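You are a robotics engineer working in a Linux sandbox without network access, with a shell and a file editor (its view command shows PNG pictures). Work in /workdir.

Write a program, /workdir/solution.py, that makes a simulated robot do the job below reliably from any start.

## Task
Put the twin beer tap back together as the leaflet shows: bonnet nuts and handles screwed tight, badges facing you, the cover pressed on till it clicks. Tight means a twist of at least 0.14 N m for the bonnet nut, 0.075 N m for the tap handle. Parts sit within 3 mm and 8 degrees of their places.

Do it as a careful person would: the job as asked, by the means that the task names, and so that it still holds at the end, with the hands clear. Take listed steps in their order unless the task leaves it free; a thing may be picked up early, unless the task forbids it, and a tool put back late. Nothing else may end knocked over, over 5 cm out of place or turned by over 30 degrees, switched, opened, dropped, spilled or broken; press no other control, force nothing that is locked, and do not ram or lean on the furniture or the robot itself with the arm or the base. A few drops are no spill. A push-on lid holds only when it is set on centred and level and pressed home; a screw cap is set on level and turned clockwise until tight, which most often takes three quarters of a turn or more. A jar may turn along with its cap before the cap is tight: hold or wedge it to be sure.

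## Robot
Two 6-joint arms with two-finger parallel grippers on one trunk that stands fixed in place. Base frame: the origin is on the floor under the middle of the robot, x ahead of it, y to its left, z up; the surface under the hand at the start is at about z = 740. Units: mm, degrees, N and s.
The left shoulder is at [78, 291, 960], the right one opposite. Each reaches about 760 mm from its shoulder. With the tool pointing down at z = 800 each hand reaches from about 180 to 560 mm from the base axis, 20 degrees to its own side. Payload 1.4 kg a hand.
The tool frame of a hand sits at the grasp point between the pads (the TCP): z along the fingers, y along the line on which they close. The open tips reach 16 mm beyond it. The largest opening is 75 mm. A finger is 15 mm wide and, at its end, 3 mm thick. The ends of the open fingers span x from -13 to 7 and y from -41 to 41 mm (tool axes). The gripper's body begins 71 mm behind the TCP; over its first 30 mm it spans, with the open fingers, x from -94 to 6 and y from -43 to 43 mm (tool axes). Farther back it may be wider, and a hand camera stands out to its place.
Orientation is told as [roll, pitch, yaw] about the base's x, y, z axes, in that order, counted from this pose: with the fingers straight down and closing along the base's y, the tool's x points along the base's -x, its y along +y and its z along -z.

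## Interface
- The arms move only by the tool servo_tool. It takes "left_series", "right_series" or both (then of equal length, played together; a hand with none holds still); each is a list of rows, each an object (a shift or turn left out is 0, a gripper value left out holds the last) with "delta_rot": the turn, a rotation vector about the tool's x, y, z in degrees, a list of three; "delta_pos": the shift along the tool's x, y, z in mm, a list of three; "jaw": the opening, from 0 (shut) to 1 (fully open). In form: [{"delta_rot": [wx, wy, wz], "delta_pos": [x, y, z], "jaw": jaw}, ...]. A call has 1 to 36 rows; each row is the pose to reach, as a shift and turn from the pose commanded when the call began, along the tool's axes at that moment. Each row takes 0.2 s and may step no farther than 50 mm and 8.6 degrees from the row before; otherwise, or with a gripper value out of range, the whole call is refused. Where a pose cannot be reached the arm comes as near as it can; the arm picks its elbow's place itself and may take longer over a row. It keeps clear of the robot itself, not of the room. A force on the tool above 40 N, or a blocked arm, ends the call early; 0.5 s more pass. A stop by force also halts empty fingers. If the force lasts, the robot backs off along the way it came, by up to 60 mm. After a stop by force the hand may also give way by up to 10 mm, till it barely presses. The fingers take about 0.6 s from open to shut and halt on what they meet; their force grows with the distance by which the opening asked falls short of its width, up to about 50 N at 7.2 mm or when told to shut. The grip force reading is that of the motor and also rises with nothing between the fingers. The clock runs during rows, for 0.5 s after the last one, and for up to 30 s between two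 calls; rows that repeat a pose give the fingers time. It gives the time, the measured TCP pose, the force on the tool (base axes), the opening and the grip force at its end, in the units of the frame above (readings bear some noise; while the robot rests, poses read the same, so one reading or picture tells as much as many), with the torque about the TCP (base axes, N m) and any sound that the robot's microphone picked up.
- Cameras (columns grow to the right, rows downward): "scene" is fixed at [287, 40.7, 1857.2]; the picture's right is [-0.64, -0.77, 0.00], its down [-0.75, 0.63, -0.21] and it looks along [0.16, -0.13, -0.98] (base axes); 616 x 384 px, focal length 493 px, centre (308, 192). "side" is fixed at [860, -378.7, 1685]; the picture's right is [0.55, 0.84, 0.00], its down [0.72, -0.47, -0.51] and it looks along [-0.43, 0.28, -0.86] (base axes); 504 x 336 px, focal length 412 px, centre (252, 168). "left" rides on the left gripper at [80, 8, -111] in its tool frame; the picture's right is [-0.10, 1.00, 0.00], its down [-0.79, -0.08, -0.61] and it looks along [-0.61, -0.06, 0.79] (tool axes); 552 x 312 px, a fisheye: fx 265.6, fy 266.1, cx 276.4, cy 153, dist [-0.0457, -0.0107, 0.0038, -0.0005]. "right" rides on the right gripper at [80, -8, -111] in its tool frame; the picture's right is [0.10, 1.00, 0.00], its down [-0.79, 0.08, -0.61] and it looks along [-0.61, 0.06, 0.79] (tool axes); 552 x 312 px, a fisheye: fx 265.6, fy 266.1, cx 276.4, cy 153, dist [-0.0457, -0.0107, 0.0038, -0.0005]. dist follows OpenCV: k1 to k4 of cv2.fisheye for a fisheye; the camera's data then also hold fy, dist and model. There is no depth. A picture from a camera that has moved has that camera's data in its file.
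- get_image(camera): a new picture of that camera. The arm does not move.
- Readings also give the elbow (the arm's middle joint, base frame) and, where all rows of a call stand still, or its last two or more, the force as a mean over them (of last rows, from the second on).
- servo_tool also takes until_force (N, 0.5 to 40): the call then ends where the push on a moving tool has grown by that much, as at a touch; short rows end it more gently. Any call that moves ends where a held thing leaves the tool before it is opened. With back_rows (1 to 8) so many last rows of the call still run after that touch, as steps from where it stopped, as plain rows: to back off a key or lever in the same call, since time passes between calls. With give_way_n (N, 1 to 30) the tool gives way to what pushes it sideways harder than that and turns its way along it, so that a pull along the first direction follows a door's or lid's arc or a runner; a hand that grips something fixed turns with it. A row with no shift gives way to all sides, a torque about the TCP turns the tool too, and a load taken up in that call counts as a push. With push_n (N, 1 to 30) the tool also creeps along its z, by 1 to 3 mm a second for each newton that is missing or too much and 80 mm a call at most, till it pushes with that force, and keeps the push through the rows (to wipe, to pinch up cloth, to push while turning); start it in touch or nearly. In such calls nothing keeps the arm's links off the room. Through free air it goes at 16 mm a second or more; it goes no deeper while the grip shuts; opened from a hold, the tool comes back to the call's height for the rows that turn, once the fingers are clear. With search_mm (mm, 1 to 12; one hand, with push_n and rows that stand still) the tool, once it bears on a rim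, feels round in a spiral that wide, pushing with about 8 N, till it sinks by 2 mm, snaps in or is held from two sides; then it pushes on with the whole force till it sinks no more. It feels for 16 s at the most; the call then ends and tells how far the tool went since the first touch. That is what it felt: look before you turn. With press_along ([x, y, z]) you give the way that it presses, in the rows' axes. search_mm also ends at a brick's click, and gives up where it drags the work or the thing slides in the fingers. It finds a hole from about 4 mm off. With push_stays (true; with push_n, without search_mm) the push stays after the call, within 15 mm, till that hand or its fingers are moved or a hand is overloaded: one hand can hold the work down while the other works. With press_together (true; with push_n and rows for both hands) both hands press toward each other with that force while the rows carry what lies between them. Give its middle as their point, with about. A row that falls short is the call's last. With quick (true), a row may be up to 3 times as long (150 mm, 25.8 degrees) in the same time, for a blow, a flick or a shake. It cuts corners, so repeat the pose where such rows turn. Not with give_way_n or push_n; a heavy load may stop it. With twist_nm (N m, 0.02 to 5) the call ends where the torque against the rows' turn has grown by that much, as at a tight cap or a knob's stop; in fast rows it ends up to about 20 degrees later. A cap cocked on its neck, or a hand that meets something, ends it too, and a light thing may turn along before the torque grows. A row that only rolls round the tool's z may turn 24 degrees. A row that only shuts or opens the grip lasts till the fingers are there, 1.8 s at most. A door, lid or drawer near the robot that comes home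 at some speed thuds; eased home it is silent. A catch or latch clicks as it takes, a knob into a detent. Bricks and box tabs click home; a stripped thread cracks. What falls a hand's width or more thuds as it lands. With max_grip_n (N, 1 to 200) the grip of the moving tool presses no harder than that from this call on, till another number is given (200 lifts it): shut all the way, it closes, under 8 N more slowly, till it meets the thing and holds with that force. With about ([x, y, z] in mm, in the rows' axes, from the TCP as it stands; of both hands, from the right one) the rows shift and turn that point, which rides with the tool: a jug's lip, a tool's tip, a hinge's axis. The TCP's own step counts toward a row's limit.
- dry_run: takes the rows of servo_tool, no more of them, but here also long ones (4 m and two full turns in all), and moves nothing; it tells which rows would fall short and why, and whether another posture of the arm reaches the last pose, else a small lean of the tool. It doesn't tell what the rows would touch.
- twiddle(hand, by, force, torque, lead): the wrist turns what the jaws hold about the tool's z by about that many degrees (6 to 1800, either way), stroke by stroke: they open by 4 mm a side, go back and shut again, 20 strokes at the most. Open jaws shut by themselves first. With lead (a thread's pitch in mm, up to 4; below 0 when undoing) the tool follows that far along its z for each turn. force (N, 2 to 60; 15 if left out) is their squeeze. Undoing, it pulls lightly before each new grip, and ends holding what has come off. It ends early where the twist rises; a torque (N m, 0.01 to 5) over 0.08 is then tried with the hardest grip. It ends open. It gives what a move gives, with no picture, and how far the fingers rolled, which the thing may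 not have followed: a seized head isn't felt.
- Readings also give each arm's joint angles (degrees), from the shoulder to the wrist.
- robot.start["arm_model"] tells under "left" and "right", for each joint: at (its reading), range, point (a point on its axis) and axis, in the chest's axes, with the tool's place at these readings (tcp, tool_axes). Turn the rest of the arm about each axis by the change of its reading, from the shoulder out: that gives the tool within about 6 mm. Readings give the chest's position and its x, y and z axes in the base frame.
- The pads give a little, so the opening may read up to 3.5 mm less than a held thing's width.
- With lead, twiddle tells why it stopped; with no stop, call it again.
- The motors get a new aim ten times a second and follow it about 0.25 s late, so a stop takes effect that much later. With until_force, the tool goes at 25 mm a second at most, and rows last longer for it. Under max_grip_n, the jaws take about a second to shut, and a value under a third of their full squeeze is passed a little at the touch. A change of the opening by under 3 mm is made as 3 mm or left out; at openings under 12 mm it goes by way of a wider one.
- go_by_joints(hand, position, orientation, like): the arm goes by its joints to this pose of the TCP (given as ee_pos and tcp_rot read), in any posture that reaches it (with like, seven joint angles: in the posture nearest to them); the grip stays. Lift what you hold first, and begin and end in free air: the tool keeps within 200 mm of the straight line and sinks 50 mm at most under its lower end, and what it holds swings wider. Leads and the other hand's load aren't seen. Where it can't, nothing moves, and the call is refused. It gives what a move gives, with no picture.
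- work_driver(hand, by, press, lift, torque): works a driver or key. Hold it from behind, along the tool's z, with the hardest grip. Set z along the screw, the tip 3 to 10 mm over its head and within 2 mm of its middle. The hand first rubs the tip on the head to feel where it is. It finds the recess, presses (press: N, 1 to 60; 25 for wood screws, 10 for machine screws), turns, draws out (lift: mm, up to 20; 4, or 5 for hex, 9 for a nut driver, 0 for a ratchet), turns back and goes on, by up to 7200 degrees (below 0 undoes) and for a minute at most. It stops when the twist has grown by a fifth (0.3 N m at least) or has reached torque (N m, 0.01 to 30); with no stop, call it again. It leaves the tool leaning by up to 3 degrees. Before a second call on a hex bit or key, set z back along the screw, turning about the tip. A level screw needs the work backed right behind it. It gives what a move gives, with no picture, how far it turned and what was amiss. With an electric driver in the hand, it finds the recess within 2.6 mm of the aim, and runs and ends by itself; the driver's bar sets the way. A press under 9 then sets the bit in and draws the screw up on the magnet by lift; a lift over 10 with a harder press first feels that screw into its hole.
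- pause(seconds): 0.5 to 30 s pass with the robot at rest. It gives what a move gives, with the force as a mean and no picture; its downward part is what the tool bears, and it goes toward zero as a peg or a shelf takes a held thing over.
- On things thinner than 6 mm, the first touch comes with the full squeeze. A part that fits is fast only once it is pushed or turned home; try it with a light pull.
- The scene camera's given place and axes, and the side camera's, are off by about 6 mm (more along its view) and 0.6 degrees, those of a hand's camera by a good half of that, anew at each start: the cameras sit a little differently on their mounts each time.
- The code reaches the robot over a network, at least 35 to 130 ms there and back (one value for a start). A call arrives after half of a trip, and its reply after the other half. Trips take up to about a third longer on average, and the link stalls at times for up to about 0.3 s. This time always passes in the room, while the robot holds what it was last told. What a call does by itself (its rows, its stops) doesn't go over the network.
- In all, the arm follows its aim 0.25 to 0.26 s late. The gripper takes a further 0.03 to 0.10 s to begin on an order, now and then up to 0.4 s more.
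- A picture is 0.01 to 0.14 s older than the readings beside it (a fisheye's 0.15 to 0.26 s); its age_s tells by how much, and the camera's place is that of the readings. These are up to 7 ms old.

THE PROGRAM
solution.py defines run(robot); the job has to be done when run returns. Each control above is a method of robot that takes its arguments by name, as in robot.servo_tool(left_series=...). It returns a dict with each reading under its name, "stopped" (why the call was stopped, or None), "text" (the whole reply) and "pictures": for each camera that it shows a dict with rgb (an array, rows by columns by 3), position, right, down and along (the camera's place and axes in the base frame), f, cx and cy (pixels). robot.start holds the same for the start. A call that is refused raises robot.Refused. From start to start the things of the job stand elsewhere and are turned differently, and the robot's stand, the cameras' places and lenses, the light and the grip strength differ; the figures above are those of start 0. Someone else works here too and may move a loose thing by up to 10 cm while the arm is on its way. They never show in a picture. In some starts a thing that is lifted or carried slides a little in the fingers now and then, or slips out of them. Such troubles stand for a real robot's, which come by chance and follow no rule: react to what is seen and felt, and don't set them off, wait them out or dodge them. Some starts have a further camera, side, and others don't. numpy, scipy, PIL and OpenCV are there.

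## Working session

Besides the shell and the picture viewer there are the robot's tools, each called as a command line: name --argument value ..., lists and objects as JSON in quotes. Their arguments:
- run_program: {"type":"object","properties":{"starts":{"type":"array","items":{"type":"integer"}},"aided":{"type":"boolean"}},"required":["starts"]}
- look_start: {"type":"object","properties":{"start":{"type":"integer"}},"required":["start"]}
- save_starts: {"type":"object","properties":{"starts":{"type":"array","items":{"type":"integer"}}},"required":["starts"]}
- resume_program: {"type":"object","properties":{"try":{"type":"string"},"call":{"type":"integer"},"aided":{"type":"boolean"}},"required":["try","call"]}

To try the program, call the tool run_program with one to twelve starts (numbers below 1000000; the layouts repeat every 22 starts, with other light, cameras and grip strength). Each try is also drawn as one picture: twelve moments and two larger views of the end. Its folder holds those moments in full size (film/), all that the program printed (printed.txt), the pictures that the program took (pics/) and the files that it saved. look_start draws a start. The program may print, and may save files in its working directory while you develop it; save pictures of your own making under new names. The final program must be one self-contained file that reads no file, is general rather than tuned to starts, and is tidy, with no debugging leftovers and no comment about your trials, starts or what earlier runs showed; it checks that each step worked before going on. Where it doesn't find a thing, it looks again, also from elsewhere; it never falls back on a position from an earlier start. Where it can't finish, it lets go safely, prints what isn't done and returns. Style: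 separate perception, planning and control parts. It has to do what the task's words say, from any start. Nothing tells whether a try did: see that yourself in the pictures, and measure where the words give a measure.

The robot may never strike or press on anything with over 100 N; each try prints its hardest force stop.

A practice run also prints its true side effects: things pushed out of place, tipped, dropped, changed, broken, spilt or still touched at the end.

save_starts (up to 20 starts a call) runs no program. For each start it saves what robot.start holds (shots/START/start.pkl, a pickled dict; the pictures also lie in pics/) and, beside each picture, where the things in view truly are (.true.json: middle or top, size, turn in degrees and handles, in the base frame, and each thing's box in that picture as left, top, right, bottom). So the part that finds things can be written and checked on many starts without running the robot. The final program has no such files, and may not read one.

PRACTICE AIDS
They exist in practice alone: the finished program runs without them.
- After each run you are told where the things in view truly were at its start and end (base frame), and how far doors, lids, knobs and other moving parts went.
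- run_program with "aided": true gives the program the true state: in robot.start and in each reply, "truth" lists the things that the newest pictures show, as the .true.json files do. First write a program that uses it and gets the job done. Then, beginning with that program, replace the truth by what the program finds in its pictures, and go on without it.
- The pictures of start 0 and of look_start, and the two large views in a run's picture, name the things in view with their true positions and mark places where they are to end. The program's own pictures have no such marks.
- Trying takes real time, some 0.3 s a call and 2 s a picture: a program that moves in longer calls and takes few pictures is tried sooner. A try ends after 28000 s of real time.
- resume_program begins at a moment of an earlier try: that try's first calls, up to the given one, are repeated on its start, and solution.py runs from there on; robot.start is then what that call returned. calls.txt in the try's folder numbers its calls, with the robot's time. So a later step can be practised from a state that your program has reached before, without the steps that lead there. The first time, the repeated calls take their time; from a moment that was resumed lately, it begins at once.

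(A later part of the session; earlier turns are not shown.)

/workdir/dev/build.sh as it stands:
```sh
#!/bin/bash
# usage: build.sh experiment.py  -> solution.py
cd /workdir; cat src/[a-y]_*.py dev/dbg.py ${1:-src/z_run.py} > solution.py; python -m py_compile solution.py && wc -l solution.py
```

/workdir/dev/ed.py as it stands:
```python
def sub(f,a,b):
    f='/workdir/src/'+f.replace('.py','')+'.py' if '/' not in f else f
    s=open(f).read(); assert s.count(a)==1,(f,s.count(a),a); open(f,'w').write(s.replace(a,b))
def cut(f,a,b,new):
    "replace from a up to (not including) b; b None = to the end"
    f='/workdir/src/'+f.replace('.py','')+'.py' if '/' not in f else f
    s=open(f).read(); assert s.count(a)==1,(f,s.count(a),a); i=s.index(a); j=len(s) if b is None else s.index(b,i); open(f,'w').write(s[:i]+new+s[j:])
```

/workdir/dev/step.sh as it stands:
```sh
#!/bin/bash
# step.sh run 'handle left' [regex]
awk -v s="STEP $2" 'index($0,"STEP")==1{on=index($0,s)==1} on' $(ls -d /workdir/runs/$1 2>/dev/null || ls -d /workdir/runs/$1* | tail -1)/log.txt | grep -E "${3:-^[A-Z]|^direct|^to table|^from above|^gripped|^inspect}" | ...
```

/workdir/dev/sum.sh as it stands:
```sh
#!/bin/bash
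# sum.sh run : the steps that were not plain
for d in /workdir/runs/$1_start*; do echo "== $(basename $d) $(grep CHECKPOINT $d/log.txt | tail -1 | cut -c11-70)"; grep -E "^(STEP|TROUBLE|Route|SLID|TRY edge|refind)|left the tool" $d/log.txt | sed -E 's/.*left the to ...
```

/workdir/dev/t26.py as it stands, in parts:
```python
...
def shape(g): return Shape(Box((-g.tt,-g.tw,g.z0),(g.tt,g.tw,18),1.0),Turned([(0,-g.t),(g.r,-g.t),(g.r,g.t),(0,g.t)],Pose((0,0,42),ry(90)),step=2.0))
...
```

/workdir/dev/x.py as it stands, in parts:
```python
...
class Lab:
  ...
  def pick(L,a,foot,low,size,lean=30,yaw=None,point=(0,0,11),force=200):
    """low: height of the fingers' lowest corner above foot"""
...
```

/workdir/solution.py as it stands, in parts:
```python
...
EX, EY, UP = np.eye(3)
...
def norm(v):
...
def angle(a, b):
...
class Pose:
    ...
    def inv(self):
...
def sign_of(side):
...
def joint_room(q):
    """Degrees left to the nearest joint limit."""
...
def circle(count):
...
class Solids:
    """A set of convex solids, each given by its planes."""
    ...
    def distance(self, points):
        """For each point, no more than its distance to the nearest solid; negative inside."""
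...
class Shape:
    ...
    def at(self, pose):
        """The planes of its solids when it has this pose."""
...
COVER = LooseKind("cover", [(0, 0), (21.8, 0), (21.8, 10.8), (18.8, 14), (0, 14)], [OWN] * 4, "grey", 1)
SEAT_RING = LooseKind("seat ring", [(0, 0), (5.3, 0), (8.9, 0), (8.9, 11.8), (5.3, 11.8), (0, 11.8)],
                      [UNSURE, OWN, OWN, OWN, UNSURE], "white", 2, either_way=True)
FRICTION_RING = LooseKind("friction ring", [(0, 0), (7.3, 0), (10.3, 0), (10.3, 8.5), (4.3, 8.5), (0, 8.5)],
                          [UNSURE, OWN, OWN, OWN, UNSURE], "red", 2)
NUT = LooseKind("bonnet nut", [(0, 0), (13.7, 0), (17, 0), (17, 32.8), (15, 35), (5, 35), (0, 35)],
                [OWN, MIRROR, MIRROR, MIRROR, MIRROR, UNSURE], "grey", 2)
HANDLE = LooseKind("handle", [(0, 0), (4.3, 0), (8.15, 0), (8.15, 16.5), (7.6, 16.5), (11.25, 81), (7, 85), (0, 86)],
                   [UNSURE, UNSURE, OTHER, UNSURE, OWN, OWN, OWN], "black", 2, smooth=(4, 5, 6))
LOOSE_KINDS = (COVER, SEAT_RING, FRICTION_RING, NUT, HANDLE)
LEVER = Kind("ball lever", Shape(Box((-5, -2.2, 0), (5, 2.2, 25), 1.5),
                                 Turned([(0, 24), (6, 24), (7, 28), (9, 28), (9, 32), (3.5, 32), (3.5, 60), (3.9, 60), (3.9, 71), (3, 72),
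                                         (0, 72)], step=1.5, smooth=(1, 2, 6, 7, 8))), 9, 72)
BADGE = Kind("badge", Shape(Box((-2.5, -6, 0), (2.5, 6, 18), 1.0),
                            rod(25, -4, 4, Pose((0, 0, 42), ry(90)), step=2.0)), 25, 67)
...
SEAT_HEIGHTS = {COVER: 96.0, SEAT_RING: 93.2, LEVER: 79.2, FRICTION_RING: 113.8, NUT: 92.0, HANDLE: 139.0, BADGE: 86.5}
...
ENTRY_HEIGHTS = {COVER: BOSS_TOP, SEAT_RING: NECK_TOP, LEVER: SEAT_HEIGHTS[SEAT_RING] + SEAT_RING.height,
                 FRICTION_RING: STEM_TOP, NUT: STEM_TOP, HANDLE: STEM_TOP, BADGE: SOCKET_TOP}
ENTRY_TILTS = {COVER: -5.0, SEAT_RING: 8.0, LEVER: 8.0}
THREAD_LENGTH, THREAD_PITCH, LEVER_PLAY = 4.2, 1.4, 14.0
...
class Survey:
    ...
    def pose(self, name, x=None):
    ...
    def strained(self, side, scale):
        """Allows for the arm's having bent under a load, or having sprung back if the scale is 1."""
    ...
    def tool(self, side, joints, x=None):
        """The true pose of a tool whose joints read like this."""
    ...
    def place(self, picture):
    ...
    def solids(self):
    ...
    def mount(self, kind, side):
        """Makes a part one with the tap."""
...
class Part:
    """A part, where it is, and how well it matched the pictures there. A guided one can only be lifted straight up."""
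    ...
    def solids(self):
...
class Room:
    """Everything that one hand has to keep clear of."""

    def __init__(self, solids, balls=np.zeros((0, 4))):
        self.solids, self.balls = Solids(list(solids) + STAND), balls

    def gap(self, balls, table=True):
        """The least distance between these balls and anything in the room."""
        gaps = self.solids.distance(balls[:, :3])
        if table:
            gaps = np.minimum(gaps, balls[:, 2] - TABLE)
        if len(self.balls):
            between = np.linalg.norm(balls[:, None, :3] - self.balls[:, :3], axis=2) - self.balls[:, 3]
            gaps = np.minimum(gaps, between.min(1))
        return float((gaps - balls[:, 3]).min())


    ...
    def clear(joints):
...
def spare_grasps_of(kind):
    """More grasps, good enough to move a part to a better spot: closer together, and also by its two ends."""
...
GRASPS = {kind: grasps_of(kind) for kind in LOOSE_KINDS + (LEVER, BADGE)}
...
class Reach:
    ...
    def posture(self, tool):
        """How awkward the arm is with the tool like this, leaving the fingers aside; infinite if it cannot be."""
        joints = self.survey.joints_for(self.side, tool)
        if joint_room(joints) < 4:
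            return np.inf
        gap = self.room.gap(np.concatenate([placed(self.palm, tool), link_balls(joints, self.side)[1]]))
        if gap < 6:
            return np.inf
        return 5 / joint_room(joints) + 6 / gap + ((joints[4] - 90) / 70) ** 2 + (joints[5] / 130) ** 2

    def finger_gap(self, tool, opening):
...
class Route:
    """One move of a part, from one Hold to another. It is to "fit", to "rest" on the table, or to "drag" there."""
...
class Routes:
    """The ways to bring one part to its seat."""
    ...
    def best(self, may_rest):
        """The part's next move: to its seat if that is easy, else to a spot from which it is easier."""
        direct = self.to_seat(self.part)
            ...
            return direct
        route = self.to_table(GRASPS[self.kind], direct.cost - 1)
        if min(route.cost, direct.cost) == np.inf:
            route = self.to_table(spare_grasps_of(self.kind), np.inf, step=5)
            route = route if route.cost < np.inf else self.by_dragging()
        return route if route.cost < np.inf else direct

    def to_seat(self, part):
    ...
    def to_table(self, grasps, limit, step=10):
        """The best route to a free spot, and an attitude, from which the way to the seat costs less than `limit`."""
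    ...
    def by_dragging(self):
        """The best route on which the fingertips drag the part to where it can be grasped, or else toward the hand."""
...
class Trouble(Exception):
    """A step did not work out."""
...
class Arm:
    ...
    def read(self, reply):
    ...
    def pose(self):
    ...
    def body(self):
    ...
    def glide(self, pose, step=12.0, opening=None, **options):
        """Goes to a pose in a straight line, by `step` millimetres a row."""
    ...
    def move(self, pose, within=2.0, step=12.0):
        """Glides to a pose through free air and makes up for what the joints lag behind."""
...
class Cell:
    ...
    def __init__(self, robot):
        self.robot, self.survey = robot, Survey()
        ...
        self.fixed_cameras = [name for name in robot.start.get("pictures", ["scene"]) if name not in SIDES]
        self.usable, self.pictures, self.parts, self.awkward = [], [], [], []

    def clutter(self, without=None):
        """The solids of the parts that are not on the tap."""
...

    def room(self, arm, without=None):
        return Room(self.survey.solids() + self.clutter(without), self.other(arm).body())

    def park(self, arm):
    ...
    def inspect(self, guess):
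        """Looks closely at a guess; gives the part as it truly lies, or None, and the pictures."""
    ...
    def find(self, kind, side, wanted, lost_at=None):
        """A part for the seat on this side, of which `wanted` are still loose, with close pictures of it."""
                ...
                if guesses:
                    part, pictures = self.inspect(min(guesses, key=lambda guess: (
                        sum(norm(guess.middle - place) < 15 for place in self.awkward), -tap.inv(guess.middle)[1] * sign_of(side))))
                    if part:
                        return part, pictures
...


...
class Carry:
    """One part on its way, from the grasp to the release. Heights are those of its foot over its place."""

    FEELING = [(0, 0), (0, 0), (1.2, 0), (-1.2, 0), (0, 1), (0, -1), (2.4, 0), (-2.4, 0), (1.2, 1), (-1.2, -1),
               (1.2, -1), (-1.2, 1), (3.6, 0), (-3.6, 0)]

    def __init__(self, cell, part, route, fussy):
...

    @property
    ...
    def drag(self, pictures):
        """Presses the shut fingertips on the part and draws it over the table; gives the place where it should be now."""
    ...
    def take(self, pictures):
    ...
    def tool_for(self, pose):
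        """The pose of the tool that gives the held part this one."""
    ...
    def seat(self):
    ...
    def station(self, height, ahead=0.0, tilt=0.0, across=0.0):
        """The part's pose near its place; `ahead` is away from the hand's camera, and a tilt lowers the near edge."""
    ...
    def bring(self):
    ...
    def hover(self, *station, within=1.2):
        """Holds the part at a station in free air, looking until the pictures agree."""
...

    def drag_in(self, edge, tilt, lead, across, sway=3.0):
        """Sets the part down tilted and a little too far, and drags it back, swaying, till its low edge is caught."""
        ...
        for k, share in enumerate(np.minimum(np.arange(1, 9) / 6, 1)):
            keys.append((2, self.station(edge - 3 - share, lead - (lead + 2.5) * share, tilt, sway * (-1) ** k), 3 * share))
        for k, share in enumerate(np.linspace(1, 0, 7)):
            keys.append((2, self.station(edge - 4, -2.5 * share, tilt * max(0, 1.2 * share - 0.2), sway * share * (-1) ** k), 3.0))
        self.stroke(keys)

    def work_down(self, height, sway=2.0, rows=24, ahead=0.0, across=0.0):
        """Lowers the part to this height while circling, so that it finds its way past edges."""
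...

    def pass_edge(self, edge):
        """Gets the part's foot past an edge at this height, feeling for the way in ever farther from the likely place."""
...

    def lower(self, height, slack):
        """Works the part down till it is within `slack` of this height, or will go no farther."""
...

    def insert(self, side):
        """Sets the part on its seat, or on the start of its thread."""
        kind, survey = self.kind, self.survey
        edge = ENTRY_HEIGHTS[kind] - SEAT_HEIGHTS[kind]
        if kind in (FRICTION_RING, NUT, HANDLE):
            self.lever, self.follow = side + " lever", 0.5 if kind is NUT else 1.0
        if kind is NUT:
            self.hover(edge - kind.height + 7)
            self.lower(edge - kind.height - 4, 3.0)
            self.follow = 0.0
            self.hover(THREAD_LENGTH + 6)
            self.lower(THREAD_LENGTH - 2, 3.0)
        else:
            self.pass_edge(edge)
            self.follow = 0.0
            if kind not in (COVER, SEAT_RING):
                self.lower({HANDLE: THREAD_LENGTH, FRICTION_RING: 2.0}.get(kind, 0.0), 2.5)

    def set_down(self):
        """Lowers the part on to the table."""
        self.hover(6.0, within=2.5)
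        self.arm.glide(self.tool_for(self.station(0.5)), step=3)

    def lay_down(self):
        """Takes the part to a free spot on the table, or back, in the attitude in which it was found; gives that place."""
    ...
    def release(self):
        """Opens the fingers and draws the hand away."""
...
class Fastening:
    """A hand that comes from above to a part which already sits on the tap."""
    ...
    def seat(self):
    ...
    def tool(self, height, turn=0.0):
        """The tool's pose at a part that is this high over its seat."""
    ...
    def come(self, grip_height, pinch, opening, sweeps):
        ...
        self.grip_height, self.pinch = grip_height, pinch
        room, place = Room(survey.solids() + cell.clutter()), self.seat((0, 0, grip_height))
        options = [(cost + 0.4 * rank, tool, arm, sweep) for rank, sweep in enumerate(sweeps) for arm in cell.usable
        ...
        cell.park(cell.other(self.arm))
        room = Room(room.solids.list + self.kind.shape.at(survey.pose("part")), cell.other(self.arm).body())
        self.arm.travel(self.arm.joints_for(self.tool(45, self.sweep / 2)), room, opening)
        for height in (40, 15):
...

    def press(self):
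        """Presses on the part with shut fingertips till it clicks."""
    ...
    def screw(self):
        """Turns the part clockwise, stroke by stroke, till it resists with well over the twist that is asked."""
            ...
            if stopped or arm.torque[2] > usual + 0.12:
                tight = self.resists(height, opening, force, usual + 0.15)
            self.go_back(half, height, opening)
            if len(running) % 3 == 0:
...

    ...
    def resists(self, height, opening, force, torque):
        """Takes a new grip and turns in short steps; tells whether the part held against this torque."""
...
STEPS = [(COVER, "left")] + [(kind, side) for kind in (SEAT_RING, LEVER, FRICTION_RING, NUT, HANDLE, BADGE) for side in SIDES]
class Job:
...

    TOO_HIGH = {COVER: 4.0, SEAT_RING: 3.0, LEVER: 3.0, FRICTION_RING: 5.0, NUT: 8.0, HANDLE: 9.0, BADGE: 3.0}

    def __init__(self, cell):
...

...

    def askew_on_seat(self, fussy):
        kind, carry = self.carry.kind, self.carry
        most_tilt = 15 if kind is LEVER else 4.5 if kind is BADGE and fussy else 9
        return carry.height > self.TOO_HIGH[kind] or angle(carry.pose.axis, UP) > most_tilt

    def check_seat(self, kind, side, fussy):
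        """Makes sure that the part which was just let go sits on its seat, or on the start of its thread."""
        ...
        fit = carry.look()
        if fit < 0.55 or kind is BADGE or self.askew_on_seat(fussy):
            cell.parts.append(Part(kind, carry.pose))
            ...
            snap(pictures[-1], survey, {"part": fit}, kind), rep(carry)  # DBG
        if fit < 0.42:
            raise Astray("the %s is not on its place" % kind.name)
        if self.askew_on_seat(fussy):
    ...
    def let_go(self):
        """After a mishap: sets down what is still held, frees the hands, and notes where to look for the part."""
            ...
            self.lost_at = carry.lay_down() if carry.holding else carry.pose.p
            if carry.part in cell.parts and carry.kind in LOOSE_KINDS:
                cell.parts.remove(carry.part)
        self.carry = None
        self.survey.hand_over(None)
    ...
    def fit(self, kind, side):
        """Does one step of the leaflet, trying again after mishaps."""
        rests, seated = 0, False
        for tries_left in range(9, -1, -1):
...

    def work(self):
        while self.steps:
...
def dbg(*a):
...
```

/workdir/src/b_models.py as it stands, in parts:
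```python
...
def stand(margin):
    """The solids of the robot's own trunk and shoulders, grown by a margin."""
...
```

```bash
cd /workdir; for r in 052_start5 055_start18 050_start9; do dev/step.sh $r 'cover left' '^T|^SLID' 100 | awk '/TRY/{printf "\n%s %s: ",$4,$5; on=1; next} on&&/^T/{printf "%s t%s F%s tr%s | ",$7,$9,$11,$13}'; echo; done | head -30
```

```text
0 0: [3.7,2.2,11.2] t4 F[-5,-2,0] tr9.0 | [3.7,1.8,11.6] t5 F[-5,-1,-1] tr9.0 | [2.0,0.2,6.4] t6 F[-3,-1,4] tr3.0 | 
0 0: [1.7,-0.1,11.6] t5 F[-6,-2,0] tr9.0 | [0.8,0.0,6.2] t7 F[-4,-2,4] tr3.0 | 
1.2 0: [4.2,1.3,12.1] t5 F[-4,-2,1] tr10.0 | [5.4,0.9,7.8] t1 F[-4,-1,7] tr8.0 | 
-1.2 0: [1.9,-0.1,10.3] t5 F[0,0,0] tr7.0 | [1.3,0.1,6.3] t6 F[1,1,6] tr3.0 | 
0 1: [2.9,3.4,11.7] t5 F[-4,-2,1] tr9.0 | [1.4,2.3,9.8] t6 F[1,2,1] tr7.0 | [2.3,0.7,7.9] t1 F[-4,-2,8] tr8.0 | 
0 -1: [2.0,-0.8,12.7] t5 F[-3,-1,0] tr11.0 | [3.0,-0.2,7.8] t1 F[0,0,5] tr8.0 | 
2.4 0: [4.7,0.3,12.0] t5 F[-4,-2,0] tr10.0 | [3.0,0.5,7.8] t1 F[-3,-2,7] tr8.0 | 
-2.4 0: [-1.0,0.1,9.9] t5 F[-1,0,-2] tr7.0 | [0.4,-0.0,1.9] t1 F[1,1,1] tr1.0 | [0.6,-0.2,0.3] t3 F[0,0,-3] tr1.0 | [-0.4,-0.3,0.4] t3 F[5,1,2] tr1.0 | [-0.5,-0.3,0.5] t2 F[8,3,1] tr1.0 | 

0 0: [2.8,-0.7,9.7] t5 F[-2,-1,-1] tr8.0 | [3.1,-0.8,7.9] t0 F[1,0,9] tr8.0 | 
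0 0: [3.0,-2.0,9.3] t5 F[3,1,0] tr7.0 | [1.6,1.0,11.1] t5 F[-1,-1,-1] tr8.0 | [1.4,0.7,7.6] t1 F[-5,-1,5] tr7.0 | 
1.2 0: [1.6,-0.5,9.8] t5 F[4,1,0] tr6.0 | [4.9,0.7,12.4] t5 F[8,3,0] tr6.0 | [3.4,0.7,6.3] t3 F[3,1,11] tr5.0 | 
-1.2 0: [0.9,1.6,12.1] t5 F[2,0,0] tr10.0 | [-1.4,0.7,6.5] t0 F[-5,-1,6] tr6.0 | 
0 1: [0.7,0.2,10.2] t5 F[-5,-3,0] tr10.0 | [2.4,1.8,12.1] t5 F[-5,-4,0] tr12.0 | [1.4,2.6,6.9] t1 F[3,2,9] tr8.0 | 
0 -1: [1.6,0.8,11.8] t5 F[-6,-2,-1] tr10.0 | [1.0,-0.2,0.4] t0 F[4,1,4] tr1.0 | [-0.5,-0.7,1.1] t0 F[0,0,-3] tr1.0 | [-0.1,-0.6,0.8] t0 F[1,0,1] tr1.0 | [-0.2,-0.6,0.9] t1 F[-5,-1,0] tr1.0 | 

0 0: [2.0,2.1,8.7] t5 F[-4,-3,-1] tr7.0 | [2.7,2.2,6.5] t6 F[2,2,7] tr5.0 | 
0 0: [1.9,0.6,10.7] t5 F[-7,-4,-1] tr9.0 | [2.0,1.2,6.2] t5 F[2,2,7] tr5.0 | 
1.2 0: [4.3,1.7,12.0] t5 F[-5,-2,0] tr11.0 | [5.0,2.4,6.9] t3 F[2,0,6] tr8.0 | 
-1.2 0: [1.8,0.6,11.9] t5 F[-5,-4,0] tr12.0 | [-0.6,-0.6,0.8] t0 F[4,1,3] tr1.0 | [-0.0,0.0,0.8] t1 F[-1,0,-3] tr1.0 | [-0.6,-0.3,0.9] t1 F[-4,-2,0] tr1.0 | [-0.7,-0.3,0.9] t1 F[0,0,2] tr1.0 | 
```

```bash
cd /workdir; cat > /tmp/e.py <<'E'
from ed import *
# --- setbacks
sub('m_paths','''    """Everything that one hand has to keep clear of."""

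    def __init__(self, solids, balls=np.zeros((0, 4))):
        self.solids, self.balls = Solids(list(solids) + stand(16)), balls
''','''    """Everything that one hand has to keep clear of, and the (hand, tool pose) at which things went wrong before."""

    def __init__(self, solids, balls=np.zeros((0, 4)), setbacks=()):
        self.solids, self.balls, self.setbacks = Solids(list(solids) + stand(16)), balls, setbacks
''')
sub('n_grasps','''        return 5 / joint_room(joints) + 6 / gap + ((joints[4] - 90) / 70) ** 2 + (joints[5] / 130) ** 2
''','''        setbacks = sum(side == self.side and norm(tool.p - other.p) < 30 and (tool.R * other.R).sum() > 2.93
                       for side, other in self.room.setbacks)
        return 5 / joint_room(joints) + 6 / gap + ((joints[4] - 90) / 70) ** 2 + (joints[5] / 130) ** 2 + 0.7 * setbacks ** 2
''')
sub('q_cell','self.usable, self.pictures, self.parts, self.awkward = [], [], [], []','self.usable, self.pictures, self.parts, self.awkward, self.setbacks = [], [], [], [], []')
sub('q_cell','''    def room(self, arm, without=None):
        return Room(self.survey.solids() + self.clutter(without), self.other(arm).body())
''','''    def room(self, arm):
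        return Room(self.survey.solids() + self.clutter(), self.other(arm).body())

    def room_to_plan(self, without=None):
        return Room(self.survey.solids() + self.clutter(without), setbacks=self.setbacks)

    def mishaps_at(self, part):
        return sum(norm(part.middle - place) < 20 for place in self.awkward)
''')
sub('q_cell','''                    part, pictures = self.inspect(min(guesses, key=lambda guess: (
                        sum(norm(guess.middle - place) < 15 for place in self.awkward), -tap.inv(guess.middle)[1] * sign_of(side))))
''','''                    part, pictures = self.inspect(min(guesses, key=lambda guess: (
                        self.mishaps_at(guess), -tap.inv(guess.middle)[1] * sign_of(side))))
''')
sub('s_fasten','room, place = Room(survey.solids() + cell.clutter()), self.seat((0, 0, grip_height))','room, place = cell.room_to_plan(), self.seat((0, 0, grip_height))')
sub('s_fasten','''        room = Room(room.solids.list + self.kind.shape.at(survey.pose("part")), cell.other(self.arm).body())
''','''        cell.setbacks.append((self.arm.side, tool))
        room = Room(survey.solids() + cell.clutter() + self.kind.shape.at(survey.pose("part")), cell.other(self.arm).body())
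''')
sub('s_fasten','''                tight = self.resists(height, opening, force, usual + 0.15)
''','''                trials = 1 if turned > 0.85 * 360 * THREAD_LENGTH / THREAD_PITCH else 2
                tight = all(self.resists(height, opening, force, usual + 0.15) for _ in range(trials))
''')
# --- insertion
sub('r_carry','''    FEELING = [(0, 0), (0, 0), (1.2, 0), (-1.2, 0), (0, 1), (0, -1), (2.4, 0), (-2.4, 0), (1.2, 1), (-1.2, -1),
               (1.2, -1), (-1.2, 1), (3.6, 0), (-3.6, 0)]
''','''    FEELING = [(0, 0), (0, 0), (-1.2, 0), (1.2, 0), (0, 1), (0, -1), (-2.4, 0), (2.4, 0), (-1.2, -1), (1.2, 1),
               (-1.2, 1), (1.2, -1), (-3.6, 0), (3.6, 0)]
''')
sub('r_carry','def drag_in(self, edge, tilt, lead, across, sway=3.0):','def drag_in(self, edge, tilt, lead, across, sway=3.0, pull=4.0):')
sub('r_carry','lead - (lead + 2.5) * share','lead - (lead + pull) * share')
sub('r_carry','self.station(edge - 4, -2.5 * share,','self.station(edge - 4, -pull * share,')
cut('r_carry','    def pass_edge','    def lower','''    def lift_to(self, height):
        self.arm.glide(self.tool_for(self.station(height)), step=3)
        self.survey.strained(self.arm.side, 1)

    def pass_edge(self, edge, ahead, across):
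        """Tries to get the part's foot past an edge at this height; tells whether it did."""
        tilt = ENTRY_TILTS.get(self.kind)
        past = edge - (2.3 if tilt else 4.0)
        dbg("TRY edge", self.kind.name, ahead, across)  # DBG
        if tilt:
            self.drag_in(edge, tilt, 1.5 + ahead, across)
        else:
            self.hover(edge + 3, ahead, 0, across, within=1.0)
            self.work_down(edge - 5.5, 1.5, 18, ahead, across)
        if self.height > past and (self.height < edge - 0.8 or self.kind is LEVER):
            self.work_down(max(edge - 8, -1), 1.5, 18)
        return self.height < past

''')
cut('r_carry','    def insert(self','    def set_down','''    def insert(self, side):
        """Sets the part on its seat or on the start of its thread, feeling for the way ever farther from the likely one."""
        kind = self.kind
        edge, self.lever = ENTRY_HEIGHTS[kind] - SEAT_HEIGHTS[kind], side + " lever"
        for ahead, across in self.FEELING:
            self.follow = {FRICTION_RING: 1.0, NUT: 0.5, HANDLE: 1.0}.get(kind, 0.0)
            if kind is NUT:
                self.hover(edge - kind.height + 7, ahead, 0, across)
                self.lower(edge - kind.height - 4, 3.0)
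                entered = self.height < edge - kind.height - 1
            else:
                entered = self.pass_edge(edge, ahead, across)
            if entered:
                self.follow = 0.0
                if kind is NUT:
                    self.hover(THREAD_LENGTH + 6)
                if kind not in (COVER, SEAT_RING):
                    self.lower({NUT: THREAD_LENGTH - 2, HANDLE: THREAD_LENGTH, FRICTION_RING: 2.0}.get(kind, 0.0), 2.5 + 0.5 * (kind is NUT))
                if self.height < (edge - 9 if kind is FRICTION_RING else TOO_HIGH[kind] + 2):
                    return
            self.lift_to(edge + 8 - kind.height * (kind is NUT))
        raise Trouble("the %s does not go into its place" % kind.name)

''')
sub('b_models','''ENTRY_TILTS = {''','''TOO_HIGH = {COVER: 4.0, SEAT_RING: 3.0, LEVER: 3.0, FRICTION_RING: 5.0, NUT: 8.0, HANDLE: 9.0, BADGE: 3.0}
ENTRY_TILTS = {''')
cut('t_job','    TOO_HIGH = {','    def askew_on_seat','''    SEATED_FIT = {COVER: 0.52, SEAT_RING: 0.54, LEVER: 0.44, FRICTION_RING: 0.56, NUT: 0.44, HANDLE: 0.56, BADGE: 0.56}

    def __init__(self, cell):
        self.cell, self.survey = cell, cell.survey
        self.steps, self.carry, self.lost_at, self.askew = list(STEPS), None, None, None

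    def routes(self, part, side):
        return Routes(self.survey, [arm.side for arm in self.cell.usable], self.cell.room_to_plan(part), part, side)

    def follow(self, part, pictures, route, side, fussy):
        """Moves a part along its route."""
        cell = self.cell
        dbg("Route", part.kind.name[:4], route.purpose, route.cost, (route.pick.side, round(angle(route.pick.tool.axis, -UP)), round(angle(route.place.tool.axis, -UP))), self.survey.pose("tap").inv(part.middle).round(), round(part.tilt))  # DBG
        self.carry = carry = Carry(cell, part, route, fussy)
        if route.purpose == "drag":
            cell.parts.append(Part(part.kind, carry.drag(pictures), 0.7))
            return
        carry.take(pictures)
        carry.bring()
        if route.purpose == "rest":
            carry.set_down()
            carry.release()
            cell.parts.append(Part(part.kind, carry.pose))
            return
        try:
            carry.insert(side)
        except Trouble:
            if carry.holding:
                raise
        carry.release()

    def make_room(self, points, wanted=None):
        """Moves a loose part that lies close to these points on to a free spot; tells whether there was one to move."""
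        gaps = [(Solids(part.solids()).distance(points).min(), part) for part in self.cell.parts
                if part is not wanted and part.kind in LOOSE_KINDS and part.match > 0.55]
        for gap, guess in sorted(gaps, key=first):
            part, pictures = self.cell.inspect(guess) if gap < 22 else (None, [])
            route = self.routes(part, "left").aside() if part else Route()
            if route.cost < np.inf:
                self.follow(part, pictures, route, None, False)
                return True
        return False

    def move_part(self, kind, side, may_rest, fussy):
        """Moves a part on to its seat, or else prepares for that by one move; tells whether it is on its seat."""
        cell, wanted = self.cell, sum(other is kind for other, _ in self.steps)
        self.carry = None
        try:
            part, pictures = (self.askew, []) if self.askew else cell.find(kind, side, wanted, self.lost_at)
        except Hopeless:
            if self.lost_at is not None and self.make_room(self.lost_at + 15 * circle(6)):
                return False
            raise
        self.lost_at = self.askew = None
        route = self.routes(part, side).best(may_rest)
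        if (route.cost == np.inf or route.purpose == "drag" or cell.mishaps_at(part)) and self.make_room(part.surface, part):
            return False
        if route.cost == np.inf:
            dbg("Route", kind.name[:4], "inf", self.survey.pose("tap").inv(part.middle).round(), round(part.tilt))  # DBG
            cell.awkward.append(part.middle)
            raise Trouble("no hand can take the %s from where it lies" % kind.name)
        self.follow(part, pictures, route, side, fussy)
        return route.purpose == "fit"

''')
sub('t_job','self.TOO_HIGH[kind]','TOO_HIGH[kind]')
sub('t_job','if fit < 0.55 or kind is BADGE','if fit < self.SEATED_FIT[kind] + 0.08 or kind is BADGE')
sub('t_job','        if fit < 0.42:\n','        if fit < self.SEATED_FIT[kind]:\n')
sub('t_job','''            if carry.part in cell.parts and carry.kind in LOOSE_KINDS:
                cell.parts.remove(carry.part)
''','''            lying = carry.part in cell.parts
            cell.setbacks.append((carry.arm.side, (carry.pick if lying else carry.place).tool))
            if lying:
                cell.awkward.append(carry.part.middle)
                carry.part.match = 0.5 if carry.kind in LOOSE_KINDS else 1.0
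''')
cut('t_job','        rests, seated = 0, False','    def work(self)','''        moves, mishaps, seated = 0, 0, False
        while moves + mishaps < 24:
            try:
                if not seated:
                    if not self.move_part(kind, side, moves <= mishaps // 3, mishaps < 4):
                        moves += 1
                        continue
                    self.check_seat(kind, side, mishaps < 2)
                    seated, self.carry = True, None
                if kind is COVER:
                    Fastening(self.cell, kind, side).press()
                elif kind in (NUT, HANDLE):
                    Fastening(self.cell, kind, side).screw()
                self.survey.mount(kind, side)
                self.cell.setbacks.clear()
                return
            except Trouble as trouble:
                dbg("TROUBLE", kind.name, side, trouble)  # DBG
                mishaps += 1
                self.let_go()
                if seated and isinstance(trouble, Astray):
                    seated, self.lost_at = False, self.survey.pose("part").p
                if isinstance(trouble, Hopeless):
                    raise
        raise Trouble("the %s could not be brought to its place" % kind.name)

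''')
sub('n_grasps','''        route = self.to_table(GRASPS[self.kind], direct.cost - 1)
        if min(route.cost, direct.cost) == np.inf:
            route = self.to_table(spare_grasps_of(self.kind), np.inf, step=5)
            route = route if route.cost < np.inf else self.by_dragging()
        return route if route.cost < np.inf else direct
''','''        route = self.to_table(GRASPS[self.kind], direct.cost - 1) if direct.cost < np.inf else self.aside()
        return route if route.cost < np.inf else direct

    def aside(self):
        """The best route, by whatever means, to a better spot on the table."""
        route = self.to_table(GRASPS[self.kind], np.inf)
        if route.cost == np.inf:
            route = self.to_table(spare_grasps_of(self.kind), np.inf, step=5)
        return route if route.cost < np.inf else self.by_dragging()
''')
E
dev/py /tmp/e.py; sed -i 's/s\/^Route \/\/;/s\/^Route \/\/;/' dev/sum.sh; dev/build.sh; python3 -m pyflakes solution.py 2>&1 | head; grep -n "cell.room(\|self.room(" src/*.py | grep -v "room(arm)\|room(self.arm)"
```

```text
2810 solution.py
python3.13: No module named pyflakes
```

```bash
cd /workdir && ls && wc -l src/*.py && cat dev/build.sh && cat dev/sum.sh && python3 -c "import ast;ast.parse(open('solution.py').read());print('ok')"
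```

```text
__pycache__
dev
pics
runs
shots
solution.py
src
start0
v
   327 src/a_geometry.py
   157 src/b_models.py
   258 src/c_fit.py
   412 src/d_survey.py
   232 src/e_parts.py
   110 src/m_paths.py
   337 src/n_grasps.py
   156 src/p_arm.py
   207 src/q_cell.py
   246 src/r_carry.py
   130 src/s_fasten.py
   150 src/t_job.py
    18 src/z_run.py
  2740 total
#!/bin/bash
# usage: build.sh experiment.py  -> solution.py
cd /workdir; cat src/[a-y]_*.py dev/dbg.py ${1:-src/z_run.py} > solution.py; python -m py_compile solution.py && wc -l solution.py
#!/bin/bash
# sum.sh run : the steps that were not plain
for d in /workdir/runs/$1_start*; do echo "== $(basename $d) $(grep CHECKPOINT $d/log.txt | tail -1 | cut -c11-70)"; grep -E "^(STEP|TROUBLE|Route|SLID|TRY edge|refind)|left the tool" $d/log.txt | sed -E 's/.*left the tool.*/DROP/; s/^TROUBLE.* (left|right) (the|no|there|a) /!\2 /; s/^TRY edge.*/e/; s/^Route //; s/^SLID/S/; s/[(),\x27]//g; s/\.0\b//g' | cut -c1-75 | awk '/^STEP/{printf "\n%s: ", substr($0,6); next}{printf "%s | ", $0}' | grep -E "!|rest|drag|inf|DROP|e \| e \| e" | cut -c1-${2:-600}; done
ok
```

```bash
cd /workdir && cat src/t_job.py src/z_run.py
```

```text
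# ----------------------------------------------------------------------------
# The job
# ----------------------------------------------------------------------------

STEPS = [(COVER, "left")] + [(kind, side) for kind in (SEAT_RING, LEVER, FRICTION_RING, NUT, HANDLE, BADGE) for side in SIDES]


class Job:
    """Works through the leaflet's steps."""

    SEATED_FIT = {COVER: 0.52, SEAT_RING: 0.54, LEVER: 0.44, FRICTION_RING: 0.56, NUT: 0.44, HANDLE: 0.56, BADGE: 0.56}

    def __init__(self, cell):
        self.cell, self.survey = cell, cell.survey
        self.steps, self.carry, self.lost_at, self.askew = list(STEPS), None, None, None

    def routes(self, part, side):
        return Routes(self.survey, [arm.side for arm in self.cell.usable], self.cell.room_to_plan(part), part, side)

    def follow(self, part, pictures, route, side, fussy):
        """Moves a part along its route."""
        cell = self.cell
        dbg("Route", part.kind.name[:4], route.purpose, route.cost, (route.pick.side, round(angle(route.pick.tool.axis, -UP)), round(angle(route.place.tool.axis, -UP))), self.survey.pose("tap").inv(part.middle).round(), round(part.tilt))  # DBG
        self.carry = carry = Carry(cell, part, route, fussy)
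        if route.purpose == "drag":
            cell.parts.append(Part(part.kind, carry.drag(pictures), 0.7))
            return
        carry.take(pictures)
        carry.bring()
        if route.purpose == "rest":
            carry.set_down()
            carry.release()
            cell.parts.append(Part(part.kind, carry.pose))
            return
        try:
            carry.insert(side)
        except Trouble:
            if carry.holding:
                raise
        carry.release()

    def make_room(self, points, wanted=None):
        """Moves a loose part that lies close to these points on to a free spot; tells whether there was one to move."""
        gaps = [(Solids(part.solids()).distance(points).min(), part) for part in self.cell.parts
                if part is not wanted and part.kind in LOOSE_KINDS and part.match > 0.55]
        for gap, guess in sorted(gaps, key=first):
            part, pictures = self.cell.inspect(guess) if gap < 22 else (None, [])
            route = self.routes(part, "left").aside() if part else Route()
            if route.cost < np.inf:
                self.follow(part, pictures, route, None, False)
                return True
        return False

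    def move_part(self, kind, side, may_rest, fussy):
        """Moves a part on to its seat, or else prepares for that by one move; tells whether it is on its seat."""
        cell, wanted = self.cell, sum(other is kind for other, _ in self.steps)
        self.carry = None
        try:
            part, pictures = (self.askew, []) if self.askew else cell.find(kind, side, wanted, self.lost_at)
        except Hopeless:
            if self.lost_at is not None and self.make_room(self.lost_at + 15 * circle(6)):
                return False
            raise
        self.lost_at = self.askew = None
        route = self.routes(part, side).best(may_rest)
        if (route.cost == np.inf or route.purpose == "drag" or cell.mishaps_at(part)) and self.make_room(part.surface, part):
            return False
        if route.cost == np.inf:
            dbg("Route", kind.name[:4], "inf", self.survey.pose("tap").inv(part.middle).round(), round(part.tilt))  # DBG
            cell.awkward.append(part.middle)
            raise Trouble("no hand can take the %s from where it lies" % kind.name)
        self.follow(part, pictures, route, side, fussy)
        return route.purpose == "fit"

    def askew_on_seat(self, fussy):
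        kind, carry = self.carry.kind, self.carry
        most_tilt = 15 if kind is LEVER else 4.5 if kind is BADGE and fussy else 9
        return carry.height > TOO_HIGH[kind] or angle(carry.pose.axis, UP) > most_tilt

    def check_seat(self, kind, side, fussy):
        """Makes sure that the part which was just let go sits on its seat, or on the start of its thread."""
        cell, survey, carry = self.cell, self.survey, self.carry
        if kind in (FRICTION_RING, NUT, HANDLE):
            survey.loosen(side + " lever", [3, 0.5])
        fit = carry.look()
        if fit < self.SEATED_FIT[kind] + 0.08 or kind is BADGE or self.askew_on_seat(fussy):
            cell.parts.append(Part(kind, carry.pose))
            pictures = cell.close_views(cell.parts[-1])
            cell.parts.pop()
            proper = carry.station(THREAD_LENGTH if kind in (NUT, HANDLE) else 0.0)
            fit = survey.refind([(proper, [0.6, 0.6, 1.5, 3, 3, 3]), (carry.pose, [2, 2, 3, 6, 6, 6])], pictures, cell.clutter())
            snap(pictures[-1], survey, {"part": fit}, kind), rep(carry)  # DBG
        if fit < self.SEATED_FIT[kind]:
            raise Astray("the %s is not on its place" % kind.name)
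        if self.askew_on_seat(fussy):
            self.askew = Part(kind, carry.pose, guided=True)
            cell.parts.append(self.askew)
            raise Astray("the %s sits askew" % kind.name)

    def let_go(self):
        """After a mishap: sets down what is still held, frees the hands, and notes where to look for the part."""
        carry, cell = self.carry, self.cell
        if carry:
            self.lost_at = carry.lay_down() if carry.holding else carry.pose.p
            lying = carry.part in cell.parts
            cell.setbacks.append((carry.arm.side, (carry.pick if lying else carry.place).tool))
            if lying:
                cell.awkward.append(carry.part.middle)
                carry.part.match = 0.5 if carry.kind in LOOSE_KINDS else 1.0
        self.carry = None
        self.survey.hand_over(None)
        for arm in cell.arms.values():
            arm.back_off()

    def fit(self, kind, side):
        """Does one step of the leaflet, trying again after mishaps."""
        moves, mishaps, seated = 0, 0, False
        while moves + mishaps < 24:
            try:
                if not seated:
                    if not self.move_part(kind, side, moves <= mishaps // 3, mishaps < 4):
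                        moves += 1
                        continue
                    self.check_seat(kind, side, mishaps < 2)
                    seated, self.carry = True, None
                if kind is COVER:
                    Fastening(self.cell, kind, side).press()
                elif kind in (NUT, HANDLE):
                    Fastening(self.cell, kind, side).screw()
                self.survey.mount(kind, side)
                self.cell.setbacks.clear()
                return
            except Trouble as trouble:
                dbg("TROUBLE", kind.name, side, trouble)  # DBG
                mishaps += 1
                self.let_go()
                if seated and isinstance(trouble, Astray):
                    seated, self.lost_at = False, self.survey.pose("part").p
                if isinstance(trouble, Hopeless):
                    raise
        raise Trouble("the %s could not be brought to its place" % kind.name)

    def work(self):
        while self.steps:
            dbg("STEP", self.steps[0][0].name, self.steps[0][1])  # DBG
            self.fit(*self.steps[0])
            del self.steps[0]
            checkpoint(self, len(self.steps))  # DBG


def run(robot):
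    robot = Counted(robot)  # DBG
    cell = Cell(robot)
    job = Job(cell)
    try:
        cell.look_round()
        checkpoint(job, len(job.steps))  # DBG
        job.work()
    except (Trouble, robot.Refused) as trouble:
        print("Stopped: %s." % trouble)
        print("Not done: %s." % ", ".join(kind.name if kind is COVER else "%s %s" % (side, kind.name) for kind, side in job.steps))
    for arm in cell.arms.values():
        try:
            cell.park(arm)
        except (Trouble, robot.Refused) as trouble:
            print("The %s hand could not be parked: %s." % (arm.side, trouble))
```

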